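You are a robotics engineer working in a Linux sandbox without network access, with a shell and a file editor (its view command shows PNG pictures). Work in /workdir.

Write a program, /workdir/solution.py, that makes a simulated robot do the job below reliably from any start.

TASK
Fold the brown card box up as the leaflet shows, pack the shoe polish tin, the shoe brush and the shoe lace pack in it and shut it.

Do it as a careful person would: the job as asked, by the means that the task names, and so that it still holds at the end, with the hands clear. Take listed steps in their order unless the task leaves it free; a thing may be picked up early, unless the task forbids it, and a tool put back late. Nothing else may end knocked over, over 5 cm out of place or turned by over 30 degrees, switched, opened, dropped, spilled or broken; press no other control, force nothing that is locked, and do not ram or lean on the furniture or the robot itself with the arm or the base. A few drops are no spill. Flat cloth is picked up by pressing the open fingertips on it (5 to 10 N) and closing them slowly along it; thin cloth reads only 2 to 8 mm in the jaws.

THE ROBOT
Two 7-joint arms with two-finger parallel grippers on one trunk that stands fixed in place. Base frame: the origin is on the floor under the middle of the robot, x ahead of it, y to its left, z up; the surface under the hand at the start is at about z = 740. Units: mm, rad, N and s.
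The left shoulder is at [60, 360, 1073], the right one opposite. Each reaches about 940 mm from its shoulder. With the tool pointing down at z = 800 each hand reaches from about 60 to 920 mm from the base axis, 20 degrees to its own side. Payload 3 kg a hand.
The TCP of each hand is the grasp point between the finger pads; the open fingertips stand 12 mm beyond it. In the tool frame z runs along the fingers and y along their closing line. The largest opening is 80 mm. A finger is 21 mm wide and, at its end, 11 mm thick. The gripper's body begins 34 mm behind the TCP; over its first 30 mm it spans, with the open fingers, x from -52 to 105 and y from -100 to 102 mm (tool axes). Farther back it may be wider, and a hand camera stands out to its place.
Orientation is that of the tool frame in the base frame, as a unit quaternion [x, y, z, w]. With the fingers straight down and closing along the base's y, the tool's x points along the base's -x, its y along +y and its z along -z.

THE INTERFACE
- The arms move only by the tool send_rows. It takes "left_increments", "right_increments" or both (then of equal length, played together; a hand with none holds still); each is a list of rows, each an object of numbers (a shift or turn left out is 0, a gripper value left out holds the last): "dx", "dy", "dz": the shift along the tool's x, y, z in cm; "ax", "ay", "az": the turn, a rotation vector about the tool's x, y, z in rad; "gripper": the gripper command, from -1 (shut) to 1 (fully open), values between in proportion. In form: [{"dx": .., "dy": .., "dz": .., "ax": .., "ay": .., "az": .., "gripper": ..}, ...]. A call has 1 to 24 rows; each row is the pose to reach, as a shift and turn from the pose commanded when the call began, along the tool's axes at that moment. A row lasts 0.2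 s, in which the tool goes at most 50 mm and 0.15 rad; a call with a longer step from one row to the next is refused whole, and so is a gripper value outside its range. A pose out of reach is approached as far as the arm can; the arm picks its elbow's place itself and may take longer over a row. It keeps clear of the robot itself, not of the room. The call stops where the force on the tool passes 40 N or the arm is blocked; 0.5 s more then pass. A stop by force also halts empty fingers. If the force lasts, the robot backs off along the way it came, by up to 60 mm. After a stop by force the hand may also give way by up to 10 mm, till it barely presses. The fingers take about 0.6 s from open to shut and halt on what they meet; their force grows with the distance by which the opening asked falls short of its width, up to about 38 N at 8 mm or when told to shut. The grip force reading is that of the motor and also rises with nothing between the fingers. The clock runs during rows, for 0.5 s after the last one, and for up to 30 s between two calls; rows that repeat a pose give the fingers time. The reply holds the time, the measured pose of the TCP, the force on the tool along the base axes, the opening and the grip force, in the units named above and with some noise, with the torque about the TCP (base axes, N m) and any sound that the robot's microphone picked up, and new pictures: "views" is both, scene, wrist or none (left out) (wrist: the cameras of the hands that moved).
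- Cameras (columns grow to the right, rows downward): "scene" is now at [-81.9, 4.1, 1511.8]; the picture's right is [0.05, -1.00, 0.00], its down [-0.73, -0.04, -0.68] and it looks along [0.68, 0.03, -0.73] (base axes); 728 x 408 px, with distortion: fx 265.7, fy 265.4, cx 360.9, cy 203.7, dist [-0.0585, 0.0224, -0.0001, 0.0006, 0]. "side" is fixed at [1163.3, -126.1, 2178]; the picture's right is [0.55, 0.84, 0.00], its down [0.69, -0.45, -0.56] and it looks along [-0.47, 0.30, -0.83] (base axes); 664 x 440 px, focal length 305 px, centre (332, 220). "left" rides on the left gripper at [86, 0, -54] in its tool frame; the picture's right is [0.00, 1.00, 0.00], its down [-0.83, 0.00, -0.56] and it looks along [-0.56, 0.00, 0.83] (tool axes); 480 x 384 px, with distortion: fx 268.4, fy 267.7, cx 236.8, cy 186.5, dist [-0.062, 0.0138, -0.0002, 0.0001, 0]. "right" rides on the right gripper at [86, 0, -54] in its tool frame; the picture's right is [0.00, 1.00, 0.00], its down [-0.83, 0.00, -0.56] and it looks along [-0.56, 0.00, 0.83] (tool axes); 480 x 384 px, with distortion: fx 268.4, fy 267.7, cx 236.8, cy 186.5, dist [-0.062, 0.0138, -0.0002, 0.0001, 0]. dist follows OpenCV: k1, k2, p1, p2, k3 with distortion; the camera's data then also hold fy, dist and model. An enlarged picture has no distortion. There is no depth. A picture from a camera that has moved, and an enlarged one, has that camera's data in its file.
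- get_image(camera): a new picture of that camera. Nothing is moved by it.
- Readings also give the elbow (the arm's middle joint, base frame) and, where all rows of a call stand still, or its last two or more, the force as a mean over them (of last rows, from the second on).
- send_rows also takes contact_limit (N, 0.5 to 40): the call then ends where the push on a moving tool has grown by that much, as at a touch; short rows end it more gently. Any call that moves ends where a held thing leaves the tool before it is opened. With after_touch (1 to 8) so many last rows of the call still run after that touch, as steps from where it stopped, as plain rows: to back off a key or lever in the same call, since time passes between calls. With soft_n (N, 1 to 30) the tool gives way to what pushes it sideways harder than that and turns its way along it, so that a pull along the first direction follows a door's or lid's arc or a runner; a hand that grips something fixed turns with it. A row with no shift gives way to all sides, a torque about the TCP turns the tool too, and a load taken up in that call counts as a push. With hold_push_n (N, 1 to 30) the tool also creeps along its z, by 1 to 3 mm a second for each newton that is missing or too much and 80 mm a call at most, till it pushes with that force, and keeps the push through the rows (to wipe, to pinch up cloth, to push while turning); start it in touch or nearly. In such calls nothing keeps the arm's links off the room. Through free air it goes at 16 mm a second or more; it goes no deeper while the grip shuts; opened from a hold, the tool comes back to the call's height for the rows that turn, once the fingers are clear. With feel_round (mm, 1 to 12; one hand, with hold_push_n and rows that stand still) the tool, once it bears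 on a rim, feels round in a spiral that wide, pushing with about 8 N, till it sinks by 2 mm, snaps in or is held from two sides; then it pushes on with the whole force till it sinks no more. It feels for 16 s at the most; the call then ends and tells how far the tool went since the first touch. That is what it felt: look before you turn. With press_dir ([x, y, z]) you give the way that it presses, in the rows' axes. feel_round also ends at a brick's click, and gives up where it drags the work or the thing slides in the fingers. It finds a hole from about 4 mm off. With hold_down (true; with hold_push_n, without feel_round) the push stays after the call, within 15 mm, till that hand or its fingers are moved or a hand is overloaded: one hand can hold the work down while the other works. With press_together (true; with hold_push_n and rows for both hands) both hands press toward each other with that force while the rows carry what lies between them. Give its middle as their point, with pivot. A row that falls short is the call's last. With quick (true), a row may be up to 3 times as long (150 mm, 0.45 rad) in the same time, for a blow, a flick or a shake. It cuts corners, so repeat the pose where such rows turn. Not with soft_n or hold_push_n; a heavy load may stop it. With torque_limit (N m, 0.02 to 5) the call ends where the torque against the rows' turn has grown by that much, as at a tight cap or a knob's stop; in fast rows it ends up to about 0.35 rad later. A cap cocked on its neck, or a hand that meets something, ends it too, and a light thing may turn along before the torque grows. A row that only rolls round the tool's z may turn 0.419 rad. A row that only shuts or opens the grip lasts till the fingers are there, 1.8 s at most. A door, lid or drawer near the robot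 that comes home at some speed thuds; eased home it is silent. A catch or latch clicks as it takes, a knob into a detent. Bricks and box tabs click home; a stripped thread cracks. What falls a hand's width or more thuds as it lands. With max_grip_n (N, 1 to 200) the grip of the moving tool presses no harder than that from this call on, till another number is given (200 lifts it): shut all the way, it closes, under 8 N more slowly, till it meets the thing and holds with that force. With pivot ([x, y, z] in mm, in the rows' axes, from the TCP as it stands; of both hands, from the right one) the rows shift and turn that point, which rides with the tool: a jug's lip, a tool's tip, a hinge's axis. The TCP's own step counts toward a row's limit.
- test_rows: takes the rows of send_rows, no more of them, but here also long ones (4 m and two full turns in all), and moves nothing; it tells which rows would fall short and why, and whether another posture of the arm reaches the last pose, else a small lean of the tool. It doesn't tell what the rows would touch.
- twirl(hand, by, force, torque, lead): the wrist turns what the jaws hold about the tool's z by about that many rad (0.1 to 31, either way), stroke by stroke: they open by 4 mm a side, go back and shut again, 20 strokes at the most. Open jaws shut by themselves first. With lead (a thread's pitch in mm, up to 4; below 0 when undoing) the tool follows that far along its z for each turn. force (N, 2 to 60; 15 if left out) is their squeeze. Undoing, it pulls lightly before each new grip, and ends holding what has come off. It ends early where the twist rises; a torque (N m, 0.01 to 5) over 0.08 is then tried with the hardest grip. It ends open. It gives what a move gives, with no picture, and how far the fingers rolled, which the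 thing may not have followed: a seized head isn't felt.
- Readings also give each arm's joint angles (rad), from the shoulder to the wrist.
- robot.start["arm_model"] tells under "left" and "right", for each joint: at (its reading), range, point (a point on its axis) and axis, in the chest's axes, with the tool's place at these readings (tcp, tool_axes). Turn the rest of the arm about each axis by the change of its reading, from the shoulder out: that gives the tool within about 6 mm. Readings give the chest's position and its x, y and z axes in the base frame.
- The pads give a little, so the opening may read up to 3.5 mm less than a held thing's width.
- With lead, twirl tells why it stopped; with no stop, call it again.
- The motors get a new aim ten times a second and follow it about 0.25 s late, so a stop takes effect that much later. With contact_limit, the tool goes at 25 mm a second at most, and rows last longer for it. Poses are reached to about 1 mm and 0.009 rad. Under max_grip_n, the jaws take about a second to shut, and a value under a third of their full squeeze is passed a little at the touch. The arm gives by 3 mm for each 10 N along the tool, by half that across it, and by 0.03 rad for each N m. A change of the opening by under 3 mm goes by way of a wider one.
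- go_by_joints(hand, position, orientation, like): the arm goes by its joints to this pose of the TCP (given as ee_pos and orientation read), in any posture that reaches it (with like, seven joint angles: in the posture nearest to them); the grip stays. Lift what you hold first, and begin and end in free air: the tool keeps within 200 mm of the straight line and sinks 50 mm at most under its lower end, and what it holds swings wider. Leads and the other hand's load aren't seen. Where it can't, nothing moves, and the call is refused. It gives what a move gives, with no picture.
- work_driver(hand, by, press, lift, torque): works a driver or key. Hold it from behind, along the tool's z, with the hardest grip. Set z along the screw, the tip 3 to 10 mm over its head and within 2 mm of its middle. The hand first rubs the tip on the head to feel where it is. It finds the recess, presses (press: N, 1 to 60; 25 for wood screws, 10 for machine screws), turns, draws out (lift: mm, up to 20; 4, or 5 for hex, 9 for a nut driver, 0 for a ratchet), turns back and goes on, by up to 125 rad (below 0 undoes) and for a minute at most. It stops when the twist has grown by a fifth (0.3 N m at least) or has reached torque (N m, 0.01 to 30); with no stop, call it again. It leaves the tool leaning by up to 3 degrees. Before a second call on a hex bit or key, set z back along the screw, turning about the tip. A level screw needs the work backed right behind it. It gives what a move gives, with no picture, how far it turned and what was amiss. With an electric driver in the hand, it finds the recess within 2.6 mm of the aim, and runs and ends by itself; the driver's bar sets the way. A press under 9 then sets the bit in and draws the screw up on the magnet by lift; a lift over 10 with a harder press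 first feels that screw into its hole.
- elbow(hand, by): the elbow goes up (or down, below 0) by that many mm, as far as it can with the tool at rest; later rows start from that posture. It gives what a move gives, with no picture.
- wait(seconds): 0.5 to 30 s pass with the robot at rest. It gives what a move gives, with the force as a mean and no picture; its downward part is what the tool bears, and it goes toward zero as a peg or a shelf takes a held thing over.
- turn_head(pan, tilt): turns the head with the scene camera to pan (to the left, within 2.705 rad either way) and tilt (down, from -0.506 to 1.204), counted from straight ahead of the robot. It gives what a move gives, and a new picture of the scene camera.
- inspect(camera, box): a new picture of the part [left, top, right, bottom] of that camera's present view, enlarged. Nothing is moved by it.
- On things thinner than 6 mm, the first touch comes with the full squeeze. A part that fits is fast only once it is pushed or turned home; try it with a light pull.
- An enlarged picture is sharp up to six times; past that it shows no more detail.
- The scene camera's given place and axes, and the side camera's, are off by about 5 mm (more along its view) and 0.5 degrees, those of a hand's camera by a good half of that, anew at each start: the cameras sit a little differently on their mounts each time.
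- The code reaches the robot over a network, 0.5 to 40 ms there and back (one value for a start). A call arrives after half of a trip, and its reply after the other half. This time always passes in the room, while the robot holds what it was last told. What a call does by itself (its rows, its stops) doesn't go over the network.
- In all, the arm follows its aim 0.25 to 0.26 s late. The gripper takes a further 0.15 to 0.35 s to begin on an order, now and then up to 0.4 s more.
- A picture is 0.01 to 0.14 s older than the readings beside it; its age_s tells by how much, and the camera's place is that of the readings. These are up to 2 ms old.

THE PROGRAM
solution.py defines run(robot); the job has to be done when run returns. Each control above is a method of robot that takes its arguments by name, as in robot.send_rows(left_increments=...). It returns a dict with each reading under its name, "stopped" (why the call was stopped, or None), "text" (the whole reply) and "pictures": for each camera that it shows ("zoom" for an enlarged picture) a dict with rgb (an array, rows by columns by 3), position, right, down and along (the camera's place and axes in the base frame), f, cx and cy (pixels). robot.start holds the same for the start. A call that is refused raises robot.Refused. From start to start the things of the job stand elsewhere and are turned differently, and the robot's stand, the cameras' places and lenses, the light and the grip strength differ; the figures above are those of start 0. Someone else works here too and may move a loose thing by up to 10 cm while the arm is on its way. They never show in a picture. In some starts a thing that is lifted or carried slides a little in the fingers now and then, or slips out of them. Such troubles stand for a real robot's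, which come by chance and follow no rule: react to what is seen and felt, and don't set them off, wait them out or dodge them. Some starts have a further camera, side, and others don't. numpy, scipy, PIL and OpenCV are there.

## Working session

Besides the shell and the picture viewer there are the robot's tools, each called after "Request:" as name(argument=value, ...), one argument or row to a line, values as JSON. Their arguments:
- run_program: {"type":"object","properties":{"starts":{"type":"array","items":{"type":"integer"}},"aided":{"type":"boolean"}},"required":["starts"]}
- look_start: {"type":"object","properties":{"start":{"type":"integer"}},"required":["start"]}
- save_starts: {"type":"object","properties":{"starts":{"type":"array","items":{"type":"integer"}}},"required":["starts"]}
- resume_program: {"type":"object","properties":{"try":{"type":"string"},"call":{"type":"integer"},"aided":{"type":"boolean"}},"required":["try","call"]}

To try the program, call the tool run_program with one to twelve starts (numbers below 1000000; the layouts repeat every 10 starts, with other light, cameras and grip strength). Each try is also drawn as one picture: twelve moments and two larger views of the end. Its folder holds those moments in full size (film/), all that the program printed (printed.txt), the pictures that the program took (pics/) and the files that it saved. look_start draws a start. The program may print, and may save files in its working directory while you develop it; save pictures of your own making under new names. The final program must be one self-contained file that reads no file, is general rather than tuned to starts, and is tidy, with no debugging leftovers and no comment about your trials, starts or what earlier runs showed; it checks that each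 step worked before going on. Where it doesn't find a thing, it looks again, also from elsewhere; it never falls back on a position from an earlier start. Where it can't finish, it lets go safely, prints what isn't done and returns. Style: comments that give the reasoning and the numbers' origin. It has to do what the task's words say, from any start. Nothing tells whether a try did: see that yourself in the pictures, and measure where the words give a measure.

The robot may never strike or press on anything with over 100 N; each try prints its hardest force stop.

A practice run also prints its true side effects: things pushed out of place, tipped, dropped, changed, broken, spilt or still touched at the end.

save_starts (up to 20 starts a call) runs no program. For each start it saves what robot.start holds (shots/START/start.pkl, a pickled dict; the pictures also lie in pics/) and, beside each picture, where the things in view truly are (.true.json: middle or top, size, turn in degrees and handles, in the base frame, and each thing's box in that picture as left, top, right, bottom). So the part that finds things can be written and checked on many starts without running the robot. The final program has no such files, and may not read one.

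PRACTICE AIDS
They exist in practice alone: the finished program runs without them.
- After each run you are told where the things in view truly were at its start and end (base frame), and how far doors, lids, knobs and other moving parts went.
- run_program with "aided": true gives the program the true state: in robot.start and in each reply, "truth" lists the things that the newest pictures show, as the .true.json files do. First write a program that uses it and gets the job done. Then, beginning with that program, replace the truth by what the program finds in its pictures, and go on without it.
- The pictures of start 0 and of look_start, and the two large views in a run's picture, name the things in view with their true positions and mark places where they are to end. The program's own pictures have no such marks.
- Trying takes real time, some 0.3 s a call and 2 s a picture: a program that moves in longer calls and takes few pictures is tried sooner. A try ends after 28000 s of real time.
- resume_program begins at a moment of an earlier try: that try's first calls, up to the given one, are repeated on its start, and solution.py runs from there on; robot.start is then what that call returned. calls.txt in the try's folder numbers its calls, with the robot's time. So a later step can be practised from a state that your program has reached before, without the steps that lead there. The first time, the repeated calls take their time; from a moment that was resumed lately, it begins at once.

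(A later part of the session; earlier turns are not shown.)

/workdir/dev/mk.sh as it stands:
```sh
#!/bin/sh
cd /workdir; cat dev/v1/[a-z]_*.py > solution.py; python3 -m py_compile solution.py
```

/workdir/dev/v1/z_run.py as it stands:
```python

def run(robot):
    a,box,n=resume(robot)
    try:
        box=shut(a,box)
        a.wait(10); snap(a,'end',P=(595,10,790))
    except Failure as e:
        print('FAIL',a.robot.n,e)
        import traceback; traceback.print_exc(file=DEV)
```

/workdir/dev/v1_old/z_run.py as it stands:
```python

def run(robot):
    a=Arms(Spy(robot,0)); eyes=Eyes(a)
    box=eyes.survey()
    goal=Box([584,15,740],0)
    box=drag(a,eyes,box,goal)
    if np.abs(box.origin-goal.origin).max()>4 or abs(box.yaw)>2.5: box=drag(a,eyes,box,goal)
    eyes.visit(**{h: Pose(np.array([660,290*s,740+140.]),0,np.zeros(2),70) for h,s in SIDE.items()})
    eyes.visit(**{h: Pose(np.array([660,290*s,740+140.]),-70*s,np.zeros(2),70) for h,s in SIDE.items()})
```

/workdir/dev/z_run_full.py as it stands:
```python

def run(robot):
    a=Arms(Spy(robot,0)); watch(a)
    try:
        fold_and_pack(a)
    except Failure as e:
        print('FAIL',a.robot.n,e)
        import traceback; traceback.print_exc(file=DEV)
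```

```bash
cd /workdir; cat dev/v1/c_vision.py dev/v1/y_dev.py
```

```text
TABLE = 740.0


def blocks(gap):
    """Boxes (low corner, high corner; tool axes, from the fingertips) that enclose a hand."""
    fingers = [((-13, s * gap / 2 - 2 * s, 2), (13, s * (gap / 2 + 14), -24)) for s in (1, -1)]
    roots = [((-13, s * gap / 2 - 2 * s, -20), (13, s * (gap / 2 + 28), -48)) for s in (1, -1)]
    return fingers + roots + [((-33, -106, -42), (33, 106, -115))]


WRIST = [((-55, -20, -52), (108, 20, -100)), ((-55, -70, -110), (55, 95, -330))]


class View:
    """A picture of a hand's camera. mount is that camera's shift and turn from its given place."""

    def __init__(self, picture, hand, mount, poses):
        self.hand, self.mount = hand, mount
        self.given = np.array(picture['position'], float), np.column_stack([picture[k] for k in ('right', 'down', 'along')])
        self.focal = np.array([picture['f'], picture.get('fy', picture['f'])], float)
        self.centre = np.array([picture['cx'], picture['cy']], float)
        self.dist = np.array(picture.get('dist', np.zeros(5)), float)
        colour = np.log(cv2.GaussianBlur(np.float32(picture['rgb']), (0, 0), 0.7) + 6)
        self.warmth = colour[..., 0] - colour[..., 2]
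        self.redness = colour[..., 0] - colour[..., 1]
        self.light = colour.mean(axis=2)
        self.free = np.ones(self.light.shape, np.uint8)
        for name, pose in poses.items():
            for low, high in blocks(pose.gap) + ([] if name == hand else WRIST):
                grid = np.stack(np.meshgrid(*np.linspace(low, high, 7).T), -1).reshape(-1, 3)
                seen = self.local(pose.tip + grid @ axes(pose).T)
                seen = seen[seen[:, 2] > 0.4 * np.linalg.norm(seen, axis=1)]
                if len(seen) > 2:
                    cv2.fillConvexPoly(self.free, cv2.convexHull(np.int32(self.lens(seen))), 0)
        self.free = np.float32(cv2.erode(self.free, np.ones((7, 7), np.uint8), borderValue=0))
        self.warmth -= self.of_table(self.warmth)
        self.redness -= self.of_table(self.redness)
        self.light -= self.of_table(self.light)

    @property
    def position(self):
        return self.given[0] + self.given[1] @ self.mount[:3]

    @property
    def frame(self):
        return self.given[1] @ turn(np.radians(self.mount[3:]))

    def local(self, points):
        return (points - self.position) @ self.frame

    def lens(self, seen):
        flat = seen[..., :2] / np.maximum(seen[..., 2:], 1e-3)
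        x, y = flat[..., 0], flat[..., 1]
        r2 = np.minimum(x * x + y * y, 2.0)
        k1, k2, p1, p2, k3 = self.dist
        skew = np.stack([2 * p1 * x * y + p2 * (r2 + 2 * x * x), p1 * (r2 + 2 * y * y) + 2 * p2 * x * y], -1)
        bent = flat * (1 + r2 * (k1 + r2 * (k2 + r2 * k3)))[..., None] + np.clip(skew, -0.01, 0.01)
        return np.clip(bent * self.focal + self.centre, -5000, 5000)

    def pixels(self, points):
        return self.lens(self.local(points))

    @staticmethod
    def read(image, pixels):
        grid = np.float32(pixels).reshape(-1, pixels.shape[-2], 2)
        return cv2.remap(image, grid, None, cv2.INTER_LINEAR).reshape(pixels.shape[:-1])

    def of_table(self, image):
        """The table's value in one of the images: the table is the bluest thing in view."""
        pixels = self.pixels(ground(520, 880, -450, 450, 12, 0))
        seen = self.read(self.free, pixels) > 0.9
        if seen.sum() < 30:
            return float(np.median(image))
        warmth = self.read(self.warmth, pixels)[seen]
        return float(np.median(self.read(image, pixels)[seen][warmth < np.percentile(warmth, 8) + 0.12]))


def ground(x0, x1, y0, y1, step, height):
    x, y = np.meshgrid(np.arange(x0, x1, step), np.arange(y0, y1, step), indexing='ij')
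    return np.stack([x, y, np.full(x.shape, TABLE + height)], -1)


def blank_samples():
    """The blank as a map of panel numbers (1 mm cells), and points round every panel with their outward normals."""
    cells = np.full((500, 500), -1, np.int16)
    rim = []
    for number, (_, _, _, outline) in enumerate(PANELS.values()):
        outline = np.array(outline, float)
        cv2.fillPoly(cells, [np.int32(np.round((outline[:, ::-1] + 250) * 16))], number, shift=4)
        sense = np.sign(cv2.contourArea(np.float32(outline), oriented=True))
        for a, b in zip(outline, np.roll(outline, -1, axis=0)):
            length = np.linalg.norm(b - a)
            normal = sense * np.array([b[1] - a[1], a[0] - b[0]]) / length
            count = int(length // 4)
            rim += [(number, *(a + (b - a) * (k + 0.5) / count), 0, *normal, 0) for k in range(count if count > 1 else 0)]
    rim = np.array(rim)
    return cells, rim[:, 0].astype(int), rim[:, 1:4], rim[:, 4:]


CELLS, RIM_PANEL, RIM_POINT, RIM_NORMAL = blank_samples()


def placed(box):
    """Every panel's turn and shift in the base frame."""
    panels = folded(box.angles).values()
    return (np.array([box.frame @ spin for spin, _ in panels]), np.array([box.point(*shift) for _, shift in panels]))


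def carried(panels, numbers, points):
    return np.einsum('nij,nj->ni', panels[0][numbers], points) + panels[1][numbers]


def first_hit(panels, eye, points):
    """For the rays from the eye through the points: how far the nearest panel lies, and which it is."""
    rays = points - eye
    rays /= np.linalg.norm(rays, axis=1, keepdims=True)
    nearest, which = np.full(len(rays), np.inf), np.full(len(rays), -1)
    for number, (spin, shift) in enumerate(zip(*panels)):
        start, way = (eye - shift) @ spin, rays @ spin
        far = -start[2] / np.where(np.abs(way[:, 2]) < 1e-6, 1e-6, way[:, 2])
        cell = np.int32(np.clip(start[:2] + far[:, None] * way[:, :2] + 250.5, 0, 499))
        hit = (CELLS[cell[:, 0], cell[:, 1]] == number) & (far > 0) & (far < nearest)
        nearest[hit], which[hit] = far[hit], number
    return nearest, which


Edges = namedtuple('Edges', 'panel point pixel across outline')


def edges(view, box):
    """The edges of the card that the view should show; outline marks those with no card behind them."""
    panels, eye = placed(box), view.position
    spin = panels[0][RIM_PANEL]
    middle = carried(panels, RIM_PANEL, RIM_POINT)
    sight = middle - eye
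    depth = np.linalg.norm(sight, axis=1)
    outward, face = np.einsum('nij,nj->ni', spin, RIM_NORMAL), spin[:, :, 2]
    along = np.cross(face, outward)
    away = np.cross(along, sight)
    away *= (np.sign(np.sum(away * outward, axis=1)) / np.maximum(np.linalg.norm(away, axis=1), 1e-6))[:, None]
    # Of the two faces of the card, the one that sticks out farther in the picture makes the edge.
    point = RIM_POINT + np.outer(np.sign(np.sum(away * face, axis=1)), [0, 0, CARD / 2])
    edge = carried(panels, RIM_PANEL, point)
    pixel = view.pixels(edge)
    tangent, beyond = view.pixels(edge + along) - pixel, view.pixels(edge + away) - pixel
    size = np.linalg.norm(tangent, axis=1)
    across = tangent[:, ::-1] * [1, -1] / np.maximum(size, 1e-6)[:, None]
    across *= np.sign(np.sum(across * beyond, axis=1))[:, None]
    before, _ = first_hit(panels, eye, edge)
    behind, other = first_hit(panels, eye, edge + 3.5 * away)
    flush = (other >= 0) & (np.abs(behind - depth) < 8) & (np.abs(np.sum(panels[0][other][:, :, 2] * face, axis=1)) > 0.85)
    shown = (before > depth - 4) & (behind > depth - 8) & ~flush & (size * depth > 0.4 * view.focal[0])
    shown &= view.read(view.free, pixel) > 0.9
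    return Edges(RIM_PANEL[shown], point[shown], pixel[shown], across[shown], other[shown] < 0)


def contrast(view, found, offsets):
    """How strong an edge the picture has at these offsets (pixels) across each expected edge; 1 is a plain one."""
    def profile(image, shift):
        middle = found.pixel[:, None] + (offsets + shift)[None, :, None] * found.across[:, None]
        side = 1.5 * found.across[:, None, ::-1] * [1, -1]
        return sum(view.read(image, middle + k * side) for k in (-1, 0, 1)) / 3
    warm = (profile(view.warmth, -1) - profile(view.warmth, 1)) / 0.12
    shade = np.abs(profile(view.light, -1) - profile(view.light, 1)) / 0.08
    return np.where(found.outline[:, None], warm, shade) * (profile(view.free, 0) > 0.9)


def matched(view, found, reach):
    """The offset of the best edge near each expected one, and whether there is one."""
    offsets = np.arange(-reach, reach + 0.1, 0.5)
    strength = contrast(view, found, offsets)
    peak = (strength[:, 1:-1] >= strength[:, :-2]) & (strength[:, 1:-1] > strength[:, 2:])
    best = 1 + np.argmax(peak * np.minimum(strength[:, 1:-1], 3) * np.exp(-(offsets[1:-1] / reach) ** 2), axis=1)
    low, top, high = (strength[np.arange(len(best)), best + k] for k in (-1, 0, 1))
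    offset = offsets[best] + 0.25 * np.clip((high - low) / np.maximum(2 * top - low - high, 1e-6), -1, 1)
    return offset, (top > 0.8) & (top >= low) & (top >= high)


def refine(views, box, hinges=(), mounts=(), reaches=(8, 5, 3, 2.5)):
    """Fits the box's place, these hinges' angles and these cameras' mounts to the edges in the views.
    Gives the box and the share of its outline that the pictures confirm."""
    hinges = list(hinges)

    def build(values):
        for k, mount in enumerate(mounts):
            mount[:] = values[3 + len(hinges) + 6 * k:][:6]
        return Box([*values[:2], TABLE], values[2], {**box.angles, **dict(zip(hinges, values[3:]))})

    values = np.r_[box.origin[:2], box.yaw, [box.angles.get(name, 0.0) for name in hinges], np.ravel(mounts)]
    expected = np.r_[values[:3 + len(hinges)], np.zeros(6 * len(mounts))]
    # How far each value may be off: the cameras by 3 mm and 0.3 degrees (the robot's data).
    spread = np.r_[20, 20, 10, np.full(len(hinges), 4.0), np.tile([3, 3, 3, 0.3, 0.3, 0.3], len(mounts))]
    share = 0.0
    for reach in reaches:
        found = [edges(view, build(values)) for view in views]
        seen = [(view, part) for view, part in zip(views, found) if len(part.panel)]
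        if not seen:
            break
        offset, good = map(np.concatenate, zip(*[matched(view, part, reach) for view, part in seen]))
        outline = np.concatenate([part.outline for _, part in seen])

        def moved(trial):
            panels = placed(build(trial))
            return np.concatenate([np.sum((view.pixels(carried(panels, part.panel, part.point)) - part.pixel) * part.across, axis=1)
                                   for view, part in seen])
        slope = np.column_stack([moved(values + 0.05 * unit) / 0.05 for unit in np.eye(len(values))])
        change, miss = np.zeros(len(values)), offset
        for scale in (reach / 2, reach / 3, reach / 4, reach / 5):
            weight = good * np.where(outline, 1.0, 0.25) / (1 + (miss / scale) ** 2)
            change = np.linalg.solve(slope.T @ (weight[:, None] * slope) + np.diag(spread ** -2.0),
                                     slope.T @ (weight * offset) + (expected - values) / spread ** 2)
            miss = offset - slope @ change
        values = values + change
        share = np.sum(good & outline & (np.abs(miss) < 1.5)) / max(outline.sum(), 60)
    return build(values), share


def search(views, box, shift, swing):
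    """The place within shift mm and swing degrees at which the box best covers the card colour in the views."""
    cells = np.argwhere(CELLS[::14, ::14] >= 0) * 14
    points = np.c_[cells - 250, np.zeros(len(cells))]
    points = carried(placed(Box(np.zeros(3), 0, box.angles)), CELLS[cells[:, 0], cells[:, 1]], points)
    # Card counts for a place, table against it, and what is hidden or out of view neither way.
    votes = [cv2.GaussianBlur(view.free * np.clip((view.warmth - 0.32) / 0.1, -1.5, 1), (0, 0), 2) for view in views]
    for step, shift, swing in ((14, shift, swing), (4, 12, 6)):
        moves = np.arange(-(shift // step), shift // step + 1) * step
        moves = np.stack(np.meshgrid(moves, moves, [0]), -1).reshape(-1, 1, 3)
        trials = []
        for yaw in box.yaw + np.arange(-(2 * swing // step), 2 * swing // step + 1) * step / 2:
            cloud = box.origin + moves + points @ turn([0, 0, np.radians(yaw)]).T
            score = sum(view.read(vote, view.pixels(cloud)).mean(axis=1) for view, vote in zip(views, votes))
            score = score - 2e-4 * np.linalg.norm(moves[:, 0], axis=1)
            trials.append((score.max(), yaw, box.origin + moves[score.argmax(), 0]))
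        _, yaw, origin = max(trials, key=lambda trial: trial[0])
        box = Box(origin, yaw, box.angles)
    return box


def panels_under(hinge):
    names = {hinge}
    for name, (parent, _, _, _) in PANELS.items():
        if parent in names:
            names.add(name)
    return [number for number, name in enumerate(PANELS) if name in names]


def swung(views, box, hinge):
    """The box with this hinge at the angle whose edges the views bear out best."""
    moving, middle = panels_under(hinge), box.angles.get(hinge, 0.0)
    trials = []
    for angle in np.arange(24 if 'ear' in hinge else 0, middle + 31, 3.0):
        trial = box.bent({hinge: angle})
        score = -0.03 * abs(angle - middle)
        for view in views:
            found = edges(view, trial)
            found = Edges(*(part[np.isin(found.panel, moving)] for part in found))
            if len(found.panel):
                score += np.sum(np.minimum(contrast(view, found, np.arange(-1.5, 1.6, 0.5)).max(axis=1), 2) - 1)
        trials.append((score, trial))
    return max(trials, key=lambda trial: trial[0])[1]


def locate(views, box, hinges=()):
    best = None
    for start in (lambda: box, lambda: search(views, box, 126, 28)):
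        found, _ = refine(views, start(), reaches=(12, 8, 5))
        for hinge in hinges:
            found = swung(views, found, hinge)
        found, share = refine(views, found, hinges, reaches=(5, 3, 2.5))
        if best is None or share > best[1]:
            best = found, share
        if share > 0.8:
            break
    return best


def table_edge(views):
    """The table's near edge as (x at y = 0, slope), from views that look down on it from above the table."""
    grid = ground(380, 640, -300, 300, 2, 0)
    points = []
    for view in views:
        pixels = view.pixels(grid)
        warmth = cv2.blur(view.read(view.warmth, pixels), (5, 1))
        plain = (np.abs(warmth) < 0.09) & (view.read(view.free, pixels) > 0.9)
        floor = (warmth > 0.12) & (warmth < 0.5) & (view.read(view.free, pixels) > 0.9)
        rise = (warmth[:-6] - warmth[6:]) * (floor[:-6] & plain[6:])
        steep = (warmth[2:-4] - warmth[4:-2]) * (rise > 0.1)
        points += [grid[row + 3, column, :2] for column, row in enumerate(steep.argmax(axis=0)) if steep[row, column] > 0]
    if len(points) < 40:
        return None
    x, y = np.array(points).T
    near = np.abs(x - np.median(x)) < 25
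    for limit in (8, 4, 3):
        if near.sum() < 30:
            return None
        slope, offset = np.polyfit(y[near], x[near], 1)
        near = np.abs(x - offset - slope * y) < limit
    return offset, slope


Shape = namedtuple('Shape', 'length width corner low high')
# The coloured part of each thing: upright, and lying on its side.
SHAPES = {'lace pack': (Shape(60, 30, 1, 0, 18), Shape(60, 18, 1, 0, 30)),
          'brush': (Shape(80, 26, 8, 13, 21), Shape(80, 11, 3, 2, 24))}
RING, TIN_TOP = 20.5, 19.0


def covered(view, box):
    """The pixels that the card takes up."""
    mask = np.zeros(view.free.shape, np.uint8)
    for (_, _, _, outline), spin, shift in zip(PANELS.values(), *placed(box)):
        cv2.fillPoly(mask, [np.int32(view.pixels(np.c_[outline, np.zeros(len(outline))] @ spin.T + shift))], 1)
    return np.float32(cv2.dilate(mask, np.ones((7, 7), np.uint8)))


def spot_tin(view, box):
    radius = np.hypot(*np.mgrid[-27:28, -27:28])
    ring, beside = np.abs(radius - RING) < 1, np.abs(np.abs(radius - RING) - 4) < 1
    best, found = 0.4, None
    for height in (TIN_TOP, TIN_TOP + 12, TIN_TOP + 24):
        grid = ground(500, 880, -520, 520, 1, height)
        pixels = view.pixels(grid)
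        lines = np.minimum(cv2.morphologyEx(view.read(view.warmth, pixels), cv2.MORPH_TOPHAT, np.ones((7, 7), np.uint8)) / 0.12, 1)
        score = cv2.filter2D(lines * view.read(view.free, pixels), -1, ring / ring.sum() - beside / beside.sum())
        place = np.r_[grid[np.unravel_index(score.argmax(), score.shape)][:2], 0]
        if score.max() > best and (height == TIN_TOP or box.holds(place)):
            best, found = score.max(), place
    return found


def spot(view, box, name):
    """Where this thing lies, as (x, y, yaw of its length), or None."""
    if name == 'tin':
        return spot_tin(view, box)
    on_card = covered(view, box)
    red = cv2.morphologyEx(np.uint8(view.redness > np.where(on_card, 0.55, 0.45)), cv2.MORPH_CLOSE, np.ones((5, 5), np.uint8))
    wood = np.uint8(np.where(on_card, view.warmth + 0.27 * view.light > 0.6, view.warmth > 0.4)) & ~cv2.dilate(red, np.ones((7, 7), np.uint8))
    mask = cv2.morphologyEx(red if name == 'lace pack' else wood, cv2.MORPH_OPEN, np.ones((3, 3), np.uint8)) * view.free
    bearings = np.arange(0, 360, 5.0)
    ways = np.c_[cosd(bearings), sind(bearings)]
    turned = bearings - np.arange(0, 180)[:, None]
    best, found = 2.5, None
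    for length, width, corner, low, high in SHAPES[name]:
        grid = ground(500, 880, -520, 520, 1, (low + high) / 2)
        plan = (length / 2 - corner) * np.abs(cosd(turned)) + (width / 2 - corner) * np.abs(sind(turned)) + corner
        for blob in cv2.findContours(np.uint8(view.read(mask, view.pixels(grid)) > 0.5), cv2.RETR_EXTERNAL, cv2.CHAIN_APPROX_SIMPLE)[0]:
            if cv2.contourArea(blob) < max(500, 0.7 * cv2.contourArea(cv2.convexHull(blob))):
                continue
            # How far the blob reaches each way: its odd part is its place, its even part its plan plus its height seen aslant.
            reach = (grid[blob[:, 0, 1], blob[:, 0, 0], :2] @ ways.T).max(axis=0)
            middle = 2 * reach @ ways / len(ways)
            sight = np.r_[middle, grid[0, 0, 2]] - view.position
            miss = reach - ways @ middle - np.abs(ways @ sight[:2]) * (high - low) / 2 / -sight[2] - plan
            error = np.sqrt(miss.var(axis=1) + 0.3 * miss.mean(axis=1) ** 2)
            if error.min() < best:
                best, found = error.min(), np.r_[middle, error.argmin()]
    return found
import pickle, time
np.set_printoptions(precision=1, suppress=True, linewidth=200)
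SHORT={'left':'L','right':'R','front':'f','back':'b','wall':'W','outer':'o','inner':'i','ear':'E','top':'t','lid':'Lid','wing':'w','tuck':'tuck','flap':''}
def tdict(r):
    return {''.join(SHORT[w] for w in t['name'].split()[3:]):t for t in r.get('truth',[]) if 'now' in t}
def truth(r,only=None):
    out=['%s=%.0f'%(k,t['now']) for k,t in sorted(tdict(r).items()) if (k in only if only else abs(t['now'])>0.5)]
    for t in r.get('truth',[]):
        if t['name']=='brown card box': out.insert(0,'box%s y%.0f t%s'%([int(x) for x in t['centre']],t['yaw']+90,t['tilt']))
    return ' '.join(out)
def proj(c,P):
    d=np.asarray(P,float)-c['position']; z=d@c['along']
    return np.array([c['f']*(d@c['right'])/z+c['cx'],c['f']*(d@c['down'])/z+c['cy']])
import sys, builtins
DEV=open('dev.txt','w',buffering=1) if __name__!='solution' else sys.stdout
def note(*a): builtins.print(*a,file=DEV)
def caller():
    f=sys._getframe(2); out=[]
    while f:
        n=f.f_code.co_name
        if n not in('attempt','move','grip','wait','visit','g','<lambda>','tours','look_','run') and f.f_code.co_filename.endswith('solution.py'): out.append('%s:%d'%(n,f.f_lineno-f.f_code.co_firstlineno))
        f=f.f_back
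    return out
class Spy:
    """wraps the robot: counts calls, logs replies"""
    def __init__(s,r,n0=0): s._r=r; s.start=r.start; s.Refused=r.Refused; s.n=n0; s.cams={}; s.k=0; s.only=None; s.f=open('log.pkl','wb'); s.last={}
    def __getattr__(s,name):
        f=getattr(s._r,name)
        def g(**kw):
            r=f(**kw); s.n+=1; c=caller()
            pickle.dump((s.n,name,c,kw,{k:v for k,v in r.items() if k!='pictures'}),s.f); s.f.flush()
            if any(h in r.get('pictures',{}) for h in SIDE): pickle.dump(r,open('rep_%03d.pkl'%s.n,'wb'))
            if name in('send_rows','wait'):
                notes=[l[:200] for l in r['text'].split('\n') if l.strip() and (l.split(':')[0] not in r or 'heard' in l or 'reach' in l or 'ound' in l) and 'joints allow' not in l and 'icture' not in l]
                if notes or r['stopped']: note('   NOTE',s.n,c[:2],r['stopped'],notes)
            return r
        return g
CAM9={}
def snap(a,tag,P=(595,10,790),cam='scene',w=125):
    s=a.robot
    if cam not in s.cams: s.cams[cam]=(s.start.get('pictures',{}).get(cam) or s.get_image(camera=cam)['pictures'][cam])
    c=s.cams[cam]
    if cam=='side': w=w*0.8
    u=proj(c,P); h=w*c['rgb'].shape[0]/c['rgb'].shape[1]
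    r=s.inspect(camera=cam,box=[int(u[0]-w/2),int(u[1]-h/2),int(u[0]+w/2),int(u[1]+h/2)])
    s.k+=1
    cv2.imwrite('s%02d_%s.png'%(s.k,tag),r['pictures']['zoom']['rgb'][:,:,::-1])
    note('[%d] %s'%(s.n,tag),truth(r,s.only))
    return r
def wsnap(a,tag,hand):
    s=a.robot; r=s.get_image(camera=hand); s.k+=1
    cv2.imwrite('s%02d_%s.png'%(s.k,tag),r['pictures'][hand]['rgb'][:,:,::-1])
    note('[%d] %s'%(s.n,tag),truth(r,s.only))
    return r
def show(a,h,tag='',box=None):
    p=a.measured(h).tip
    if box is not None: p=box.frame.T@(p-box.origin)
    note('[%d] %s'%(a.robot.n,tag),h[0].upper(),p,'F',a.force(h),'gap',a.gap(h))
def true_box(r):
    T=tdict(r); b=[t for t in r['truth'] if t['name']=='brown card box'][0]
    yaw=b['yaw']+90
    if 'LoW' in T and 'RoW' in T:
        d=np.array(T['LoW']['pivot'])-T['RoW']['pivot']; yaw=0.5*yaw+0.5*np.degrees(np.arctan2(-d[0],d[1]))
    return Box([b['centre'][0],b['centre'][1],740.0],yaw,{k:t['now'] for k,t in T.items()})
def tlook(a,tag='look'):
    for cam in ('scene','side'):
        r=snap(a,tag,cam=cam)
        if any(t['name']=='brown card box' for t in r['truth']): return true_box(r)
def expect(*a,**k): pass
def peek(a,box,u,v,h,tag='peek',w=24,cam='scene'):
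    return snap(a,tag,P=box.point(u,v,h),w=w,cam=cam)
def things(a):
    out={}
    for cam in ('scene','side'):
        for t in a.robot.get_image(camera=cam)['truth']:
            if t['name'].startswith('shoe'): out[t['name'].split()[1]]=(t['centre'][:2],t['yaw'])
        if len(out)==3: break
    return out
def where(a,box):
    r=snap(a,'where')
    b=[t for t in r['truth'] if t['name']=='brown card box']
    if b: box=true_box(r)
    note('   ',' '.join('%s %s y%.0f'%(t['name'].split()[1],box.frame.T@(np.array(t['centre'])-box.origin),t['yaw']-box.yaw) for t in r['truth'] if t['name'].startswith('shoe')))

def versus(a,box,tag='',share=0):
    """prints the vision result beside the truth"""
    r=a.reply; name=lambda k:''.join(SHORT[w] for w in k.split())+('W' if k in('front','back') or k.endswith(('outer','inner')) else '')
    T=tdict(r); out='[%d] t%.0f %s box %s y%.1f q%.2f'%(a.robot.n,r['time_s'],tag,box.origin[:2],box.yaw,share)
    if any(t['name']=='brown card box' for t in r.get('truth',[])):
        b=true_box(r); out+=' err %s %.1f'%(box.origin[:2]-b.origin[:2],box.yaw-b.yaw)
    alias={'Ltop':'LWt','Lt':'LWt','Rt':'RWt','Lw':'LLidw','Rw':'RLidw'}
    for k in list(PANELS)[1:]:
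        n=alias.get(name(k),name(k)); t=T.get(n,{}).get('now'); e=box.angles.get(k,0)
        if k!='base' and (abs(e)>3 or abs(t or 0)>3): out+=' %s=%.0f(%s)'%(n,e,'?' if t is None else '%.0f'%t)
    note(out)

def watch(a):
    """wraps the vision calls so that they are logged beside the truth"""
    G=globals(); locate0,spot0=locate,spot
    def locate_(views,box,*k,**kw):
        t=time.process_time(); out=locate0(views,box,*k,**kw); versus(a,out[0],'%s %.1fs'%(caller()[:2],time.process_time()-t),out[1])
        pickle.dump(dict(mounts=a.mounts,box=(box.origin,box.yaw,box.angles),args=k),open('loc_%03d.pkl'%a.robot.n,'wb')); return out
    def spot_(view,box,name):
        p=spot0(view,box,name); T=[t for t in a.reply.get('truth',[]) if t['name'].startswith('shoe') and t['name'].endswith(name)]
        if 'survey' not in str(caller()): note('[%d] spot'%a.robot.n,name,view.hand[0],p,None if p is None else box.local(*p[:2]),'true',T and (T[0]['centre'],T[0]['yaw']))
        return p
    G.update(locate=locate_,spot=spot_)

def resume(robot, shut_hands=()):
    """finds the try and call that this run resumes, and restores mounts and the last located box"""
    import glob,os
    t=robot.start['time_s']; best=None
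    for f in sorted(glob.glob('/workdir/runs/*/log.pkl')):
        if int(f.split('/')[3][:3])<46: continue
        fh=open(f,'rb')
        while 1:
            try: n,name,c,kw,r=pickle.load(fh)
            except Exception: break
            if 'time_s' in r and 'left_ee_pos' in r:
                d=abs(r['time_s']-t)*0.05+sum(np.abs(np.array(r[h+'_ee_pos'])-robot.start[h+'_ee_pos']).sum() for h in SIDE)
                if best is None or d<best[0]-0.3: best=(d,os.path.dirname(f),n)
    d,run,n=best
    locs=[f for f in sorted(glob.glob(run+'/loc_*.pkl')) if int(f[-7:-4])<=n]
    L=pickle.load(open(locs[-1],'rb')); a=Arms(Spy(robot,n)); a.mounts=L['mounts']
    r=pickle.load(open(locs[-1].replace('loc_','rep_'),'rb')); a.reply=r
    box,_=locate(a.views(),Box(*L['box']).bent({'lid':0}),*([[h for h in L['args'][0] if h!='lid']] if L['args'] else []))
    pickle.dump(L,open('loc_%03d.pkl'%n,'wb')); pickle.dump(r,open('rep_%03d.pkl'%n,'wb'))
    a.reply=robot.start
    note('resumed',run,n,'%.1f'%d); watch(a)
    if not shut_hands: a.wait(1.5)
    a.aim={h:a.measured(h,0 if h in shut_hands else a.gap(h)) for h in SIDE}
    return a,box,n
```

```bash
cd /workdir; sed -i '/^CARRY\[1:6, 2\]/d' dev/v1/m_steps.py; cp dev/z_run_full.py dev/v1/z_run.py; sh dev/mk.sh; cat dev/fake.py; ls runs | tail -30
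```

```text
"""Kinematic stand-in for the robot, for smoke tests: integrates rows, paints the model box. usage: python3 dev/fake.py [shot]"""
import sys,os,pickle,copy,json,numpy as np,cv2
from scipy.spatial.transform import Rotation as Rot
sys.path.insert(0,'/workdir'); import solution as S
class Refused(Exception): pass
class Fake:
    Refused=Refused
    def __init__(s,shot):
        s.start=pickle.load(open(f'/workdir/shots/{shot}/start.pkl','rb')); s.r={k:copy.deepcopy(v) for k,v in s.start.items() if k!='pictures'}
        J=json.load(open(f'/workdir/shots/{shot}/pics/000_scene.true.json')); J=J if isinstance(J,list) else J.get('things',J)
        b=[t for t in J if t['name']=='brown card box'][0]; s.box=S.Box([*b['centre'][:2],740],b['yaw']+90); s.calls=0; s.pics=0
        s.things={n:[*t['centre'][:2],t['yaw']] for t in J for n in S.WIDTH if t['name'].startswith('shoe') and t['name'].endswith(n)}
        s.start['pictures']={h:s.picture(h) for h in S.SIDE}
    def picture(s,h):
        F=Rot.from_quat(s.r[h+'_orientation']).as_matrix(); p=dict(s.start['pictures'][h]); s.pics+=1
        p.update(position=np.array(s.r[h+'_ee_pos'])+F@[86,0,-54],right=F@[0,1,0],down=F@[-.829,0,-.559],along=F@[-.559,0,.829])
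        v=S.View(p,h,np.zeros(6),{}); im=np.full(p['rgb'].shape,(150,140,125),np.uint8)
        def paint(P,c):
            P=np.array(P,float); P=np.concatenate([np.linspace(a,b,12) for a,b in zip(P,np.roll(P,-1,0))]); L=v.local(P); L[:,2]=np.maximum(L[:,2],.3*np.linalg.norm(L,axis=1))
            cv2.fillPoly(im,[np.int32(v.lens(L)*16)],c,cv2.LINE_AA,4)
        paint([(510,-480,740),(960,-480,740),(960,480,740),(510,480,740)],(115,125,140))
        def things():
          for n,(x,y,yaw) in s.things.items():
            t=S.SHAPES[n][0] if n!='tin' else S.Shape(50,50,25,0,19); a=np.arange(0,360,15.)+7.5
            o=np.c_[(t.length/2-t.corner)*np.sign(S.cosd(a))+t.corner*S.cosd(a),(t.width/2-t.corner)*np.sign(S.sind(a))+t.corner*S.sind(a),0*a]@S.turn([0,0,np.radians(yaw)]).T
            for z in np.linspace(t.low,t.high,8): paint(o+[x,y,740+z],{'tin':(25,25,25),'brush':(160,110,60),'lace pack':(200,50,50)}[n])
            if n=='tin': paint(o*21.5/25+[x,y,759],(200,160,60)); paint(o*19.5/25+[x,y,759],(25,25,25))
        L=[(np.c_[o,np.zeros(len(o))]@sp.T+sh,sp) for (_,_,_,o),sp,sh in zip(S.PANELS.values(),*S.placed(s.box))]
        for P,sp in sorted(L,key=lambda x:-np.linalg.norm(x[0].mean(0)-v.position)): paint(P,tuple(int(c*(.75+.25*sp[:,2]@[.3,.5,.8])) for c in (180,160,137)))
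        things(); p['rgb']=im; return p
    def reply(s,cams=(),dt=0):
        s.calls+=1; s.r['time_s']+=dt
        return {**copy.deepcopy(s.r),'stopped':None,'text':'','pictures':{h:s.picture(h) for h in cams},'truth':[]}
    def send_rows(s,views=None,**k):
        hands=[h for h in S.SIDE if h+'_increments' in k]
        assert len({len(k[h+'_increments']) for h in hands})==1
        for h in hands:
            rows=k[h+'_increments']; assert 1<=len(rows)<=24; json.dumps(rows,allow_nan=False)
            F=Rot.from_quat(s.r[h+'_orientation']); P=np.array(s.r[h+'_ee_pos']); d0=np.zeros(3); r0=Rot.identity()
            for w in rows:
                d=10*np.array([w['dx'],w['dy'],w['dz']]); r=Rot.from_rotvec([w['ax'],w['ay'],w['az']])
                assert np.linalg.norm(d-d0)<=50 and (r0.inv()*r).magnitude()<=.15,(np.linalg.norm(d-d0),(r0.inv()*r).magnitude()); d0,r0=d,r
                if 'gripper' in w: s.r[h+'_finger_gap']=40*(w['gripper']+1)
            s.r[h+'_ee_pos']=P+F.apply(d); s.r[h+'_orientation']=(F*r).as_quat()
            tip=s.r[h+'_ee_pos'][2]+12*(F*r).as_matrix()[2,2]-740; s.r[h+'_contact_force']=[0,0,2.2*max(0,3-tip)]
        return s.reply(hands if views in('wrist','both') else (),.5+.2*len(rows))
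    def wait(s,seconds): return s.reply(dt=seconds)
    def get_image(s,camera): return s.reply([camera])
if __name__=='__main__':
    os.makedirs('/tmp/fake',exist_ok=True); os.chdir('/tmp/fake')
    f=Fake(int(sys.argv[1]) if len(sys.argv)>1 else 0)
    if os.path.exists('/workdir/dev/fake_hooks.py'): exec(open('/workdir/dev/fake_hooks.py').read())
    S.run(f); print('calls',f.calls,'pictures',f.pics,'time',f.r['time_s'])
045_start0
045_start2
045_start5
046_start0
046_start1
046_start2
046_start3
046_start4
047_start4
048_start3
049_start0
050_start0
050_start5
050_start6
050_start7
050_start8
050_start9
051_start9
052_start0
052_start2
052_start4
052_start5
052_start7
053_start7
054_start7
055_start7
056_start7
057_start7
058_start7
059_start7
```

```bash
cd /workdir; diff dev/m_steps_052.py dev/v1/m_steps.py; cat runs/052_start4/dev.txt | cut -c1-230
```

```text
293c293
< BERTH = {'lace pack': (0, -31, 8, 11.5), 'brush': (2, 31, 9, 12.5), 'tin': (-3, 2, 10, 26)}
---
> BERTH = {'lace pack': (0, -31, 8, 11.5), 'brush': (2, 31, 9, 12.5), 'tin': (-3, 2, 10, 28.5)}
442,443c442,443
<     a.move(step=6, **{hand: [at(16, 36, 60), at(20, 22, 60), at(30, 8, 60), at(34, -6, 60)]})
<     a.move(step=3, **{hand: at(34, -6, 41)})
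---
>     a.move(step=6, **{hand: [at(16, 36, 60), at(20, 22, 60), at(28, 8, 60), at(31, -6, 60)]})
>     a.move(step=3, **{hand: at(31, -6, WEDGE)})
446,462c446,484
< def close_lid(a, box, hand):
<     s = SIDE[hand]
<     gap = 41
<     def carry(theta, slant):
<         pitch = theta - 90 - slant
<         u, h = HINGE + 89.5 * ray(theta) + min(34, gap * cosd(slant) - 1) * ray(theta + 90) + gap / 2 * ray(pitch)
<         return box.pose(u, ACROSS * s, h, -90 * s, (pitch, 0), gap)
<     def on_top(theta, pitch):
<         u, h = HINGE + 63 * ray(theta) + ray(theta - 90) - gap / 2 * ray(pitch)
<         return box.pose(u, ACROSS * s, h, -90 * s, (pitch, 0), gap)
<     for ts in (((95, 12), (105, 24)), ((115, 31), (135, 34)), ((146, 36), (157, 39))):
<         expect(Lid=[t - 84 for t, _ in ts])
<         a.move(step=6, **{hand: [carry(*t) for t in ts]})
<     expect(Lid=[79, 86], tuck=[92, 88])
<     a.move(step=4, **{hand: [on_top(163, 17), on_top(170, 8)]})
<     expect(Lid=[96], tuck=[88])
<     a.move(step=3, **{hand: [on_top(180, -10)]})
---
> def side_look(a, box, angles, hinges=()):
>     views = a.visit(right=at_wing(box, 'right', 60, 30, 92, 80))
>     return locate(views, box.bent(angles), hinges)
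> 
> 
> def recentred(a, box, angles):
>     """The right hand looks how far the box has slid along u where the left one holds the lid."""
>     found, share = side_look(a, box, angles)
>     across = found.local(*a.aim['left'].tip[:2])[1]
>     slid = box.local(*found.point(HINGE[0], across)[:2])[0] - HINGE[0]
>     return Box(box.point(slid if share > 0.6 else 0, 0), box.yaw, box.angles)
> 
> 
> WEDGE = 37.0
> CARRY = np.array([(84, 54, 89, 6, -6), (105, 49.3, 70, 2.8, -9), (115, 47, 61, 1, -6), (122, 47, 56.5, 1, 0),
>                   (155, 47, 56, 1, 31), (163, 47, 58, 1, 17), (170, 47, 58, 1, 8), (180, 47, 58, 1, -10)])
> 
> 
> def carry(box, theta, gap=WEDGE):
>     hinge, along, behind, pitch = (np.interp(theta, CARRY[:, 0], column) for column in CARRY.T[1:])
>     u, h = [hinge, HINGE[1]] + along * ray(theta) + behind * ray(theta - 90) - gap / 2 * ray(pitch)
>     return box.pose(u, 0, h, -90, (pitch, 0), gap)
> 
> 
> def close_lid(a, box):
>     box = recentred(a, box, {'right wing': 89, 'tuck': 100})
>     a.move(step=6, left=[carry(box, theta) for theta in (95, 105, 115)])
>     box = recentred(a, box, {'right wing': 89, 'tuck': 116, 'back': 91, 'lid': 25})
>     a.move(step=6, left=[carry(box, theta) for theta in (122, 135, 146)])
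>     for gap in (WEDGE, WEDGE - 10, WEDGE - 16):
>         if gap < WEDGE:
>             pose = a.aim['left']
>             a.attempt(step=2, left=[pose._replace(tip=pose.tip + (pose.gap - gap) / 2 * axes(pose)[:, 1], gap=gap)] * 4)
>         if a.attempt(step=4, contact_limit=5, left=carry(box, 156, gap)) and a.force('left')[2] < 6:
>             break
>     else:
>         raise Failure('the tuck flap does not go in behind the front wall')
>     a.move(step=4, left=[carry(box, 163), carry(box, 170)])
>     a.move(step=3, left=carry(box, 180))
464,465c486,487
<         a.move(step=1, **{hand: [a.raised(hand, -2)] * 6})
<         if a.force(hand)[2] > 5: break
---
>         a.move(step=1, left=[a.raised('left', -2)] * 6)
>         if a.force('left')[2] > 5: break
467,468c489,490
<     a.move(step=4, **{hand: a.raised(hand, 40)})
<     a.move(**{hand: [a.raised(hand, 60), box.pose(-20, 215 * s, 150, -45 * s, (0, 0), 0)]})
---
>     a.move(step=4, left=a.raised('left', 40))
>     a.move(left=[a.raised('left', 60), box.pose(-20, 215, 150, -45, (0, 0), 0)])
471c493
< def shut(a, box):
---
> def first_wing(a, box):
478c500,502
<     box = look(a, box, {'left wing': 90}, ['back'])
---
> 
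> 
> def shut(a, box):
484,485c508,509
<     close_lid(a, box, 'left')
<     return look(a, box.bent({'right wing': 90, 'tuck': 88, 'back': 90}), {'lid': 90})
---
>     close_lid(a, box)
>     return side_look(a, box, {'right wing': 89, 'tuck': 88, 'back': 90, 'lid': 90}, ['lid'])
510a535
>     box = achieve(a, box, first_wing, {'left wing': 90}, 76, ['back'])
[3] t14 ['drag:7', 'fold_and_pack:2'] 0.3s box [644.8  61.5] y23.5 q0.99 err [-0.2 -0.5] -0.2
[10] t28 ['drag:7', 'fold_and_pack:2'] 0.2s box [614.6  28. ] y11.4 q0.99 err [-0.4 -0. ] -0.5
[16] t39 ['drag:7', 'fold_and_pack:2'] 0.2s box [586.6   5.9] y1.0 q0.99 err [-0.4 -0.1] -0.0
[27] t65 ['look:6', 'achieve:7'] 0.3s box [588.9   4.5] y1.1 q0.98 err [ 0.9 -0.5] 0.1 bW=23(24)
[38] t87 ['look:6', 'achieve:7'] 0.6s box [593.4   3. ] y3.2 q0.97 err [ 0.4 -1. ] -0.1 fW=80(81) bW=23(24)
[60] t145 ['look:6', 'achieve:7'] 2.4s box [592.6   3.8] y3.2 q0.98 err [ 0.6 -0.2] 0.2 fW=80(?) bW=82(?)
[83] t201 ['look:6', 'achieve:7'] 4.2s box [592.7   3.9] y3.4 q0.97 err [-0.3 -0.1] 0.1 fW=71(?) bW=66(?) RfE=86(89) RbE=87(86)
[106] t259 ['look:6', 'achieve:7'] 2.6s box [594.2   4.3] y3.1 q0.97 err [0.2 0.3] -0.1 fW=71(?) bW=68(?) LfE=90(89) LbE=85(84) RfE=86(89) RbE=87(85)
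   NOTE 133 ['roll_in:29', 'fold_side:2'] None ['heard: click']
[136] t324 ['look:6', 'fold_side:7'] 0.9s box [594.6   4.7] y3.2 q0.86 err [0.6 0.7] 0.2 fW=86(86) bW=84(83) LfE=90(89) LbE=85(84) RfE=89(89) RbE=89(?) RoW=89(?) RWt=90(?) RiW=90(91)
   NOTE 160 ['roll_in:23', 'fold_side:2'] None ['heard: click']
[165] t380 ['look:6', 'fold_side:7'] 1.6s box [595.3   4.7] y3.0 q0.88 err [ 0.3 -0.3] -0.1 fW=86(?) bW=84(?) LfE=89(89) LbE=89(?) LoW=90(89) LWt=90(90) LiW=90(89) RfE=89(89) RbE=89(?) RoW=89(89) RWt=90(88) RiW=90(92)
[165] spot lace pack r [ 726.8 -289.3   89. ] [ 116.1 -300.4] true ([725.0, -288.0, 749.0], -90.0)
[168] spot lace pack r [ 724.9 -284.8   90. ] [ 114.4 -295.9] true ([725.0, -288.0, 749.0], -90.0)
   NOTE 173 ['put_in:10', 'pack:11'] stopped in row 2 (right hand): the held thing left the tool; the commanded pose is now the measured one []
   NOTE 174 ['put_in:11', 'pack:11'] stopped in row 12 (right hand): the force on the tool changed by as much as was asked; the commanded pose now lies on the row's line, as far along as the tool got []
[177] spot lace pack r [600.3 -23.1   2. ] [  3.5 -28. ] true ([596.0, -23.0, 751.0], -177.0)
[177] spot brush r None None true ([627.0, -278.0, 751.0], -88.0)
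[178] spot brush r [ 627.1 -278.    93. ] [  17.1 -284. ] true ([627.0, -278.0, 751.0], -88.0)
[181] spot brush r [ 627.2 -275.6   92. ] [  17.4 -281.6] true ([627.0, -278.0, 751.0], -88.0)
[191] spot brush r [599.3  35.9   2. ] [ 5.6 30.9] true ([594.0, 36.0, 753.0], -177.0)
[191] spot tin r None None true ([640.0, 306.0, 749.0], -111.0)
[192] spot tin r None None true ([640.0, 306.0, 749.0], -111.0)
[192] spot tin l [641. 307.   0.] [ 61.3 299.5] true ([640.0, 306.0, 749.0], -111.0)
[201] spot tin l [641. 306.   0.] [ 61.2 298.5] true ([640.0, 306.0, 749.0], -111.0)
[210] spot tin l [593.  10.   0.] [-2.   5.4] true ([592.0, 9.0, 751.0], -110.0)
[211] t477 ['look:6', 'fold_and_pack:12'] 0.8s box [595.5  12.2] y3.2 q0.90 err [0.5 0.2] -0.1 fW=86(?) bW=84(?) LfE=89(89) LbE=89(?) LoW=90(89) LWt=90(90) LiW=90(89) RfE=89(89) RbE=89(?) RoW=89(89) RWt=90(88) RiW=90(92)
[223] t508 ['look:6', 'shut:7'] 2.0s box [594.8  12.1] y3.0 q0.89 err [0.8 0.1] -0.1 fW=86(?) bW=85(?) LfE=89(89) LbE=89(?) LoW=90(89) LWt=90(90) LiW=90(89) LLidw=86(89) RfE=89(89) RbE=89(?) RoW=89(89) RWt=90(88) RiW=90(92)
[248] t569 ['look:6', 'shut:14'] 1.0s box [598.2  15.7] y2.9 q0.94 err [ 0.2 -0.3] 0.0 fW=86(?) bW=90(?) Lid=94(?) tuck=88(?) LfE=89(89) LbE=89(89) LoW=90(89) LWt=90(90) LiW=90(89) LLidw=86(89) RfE=89(89) RbE=89(?) RoW=89(89) RWt=
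```

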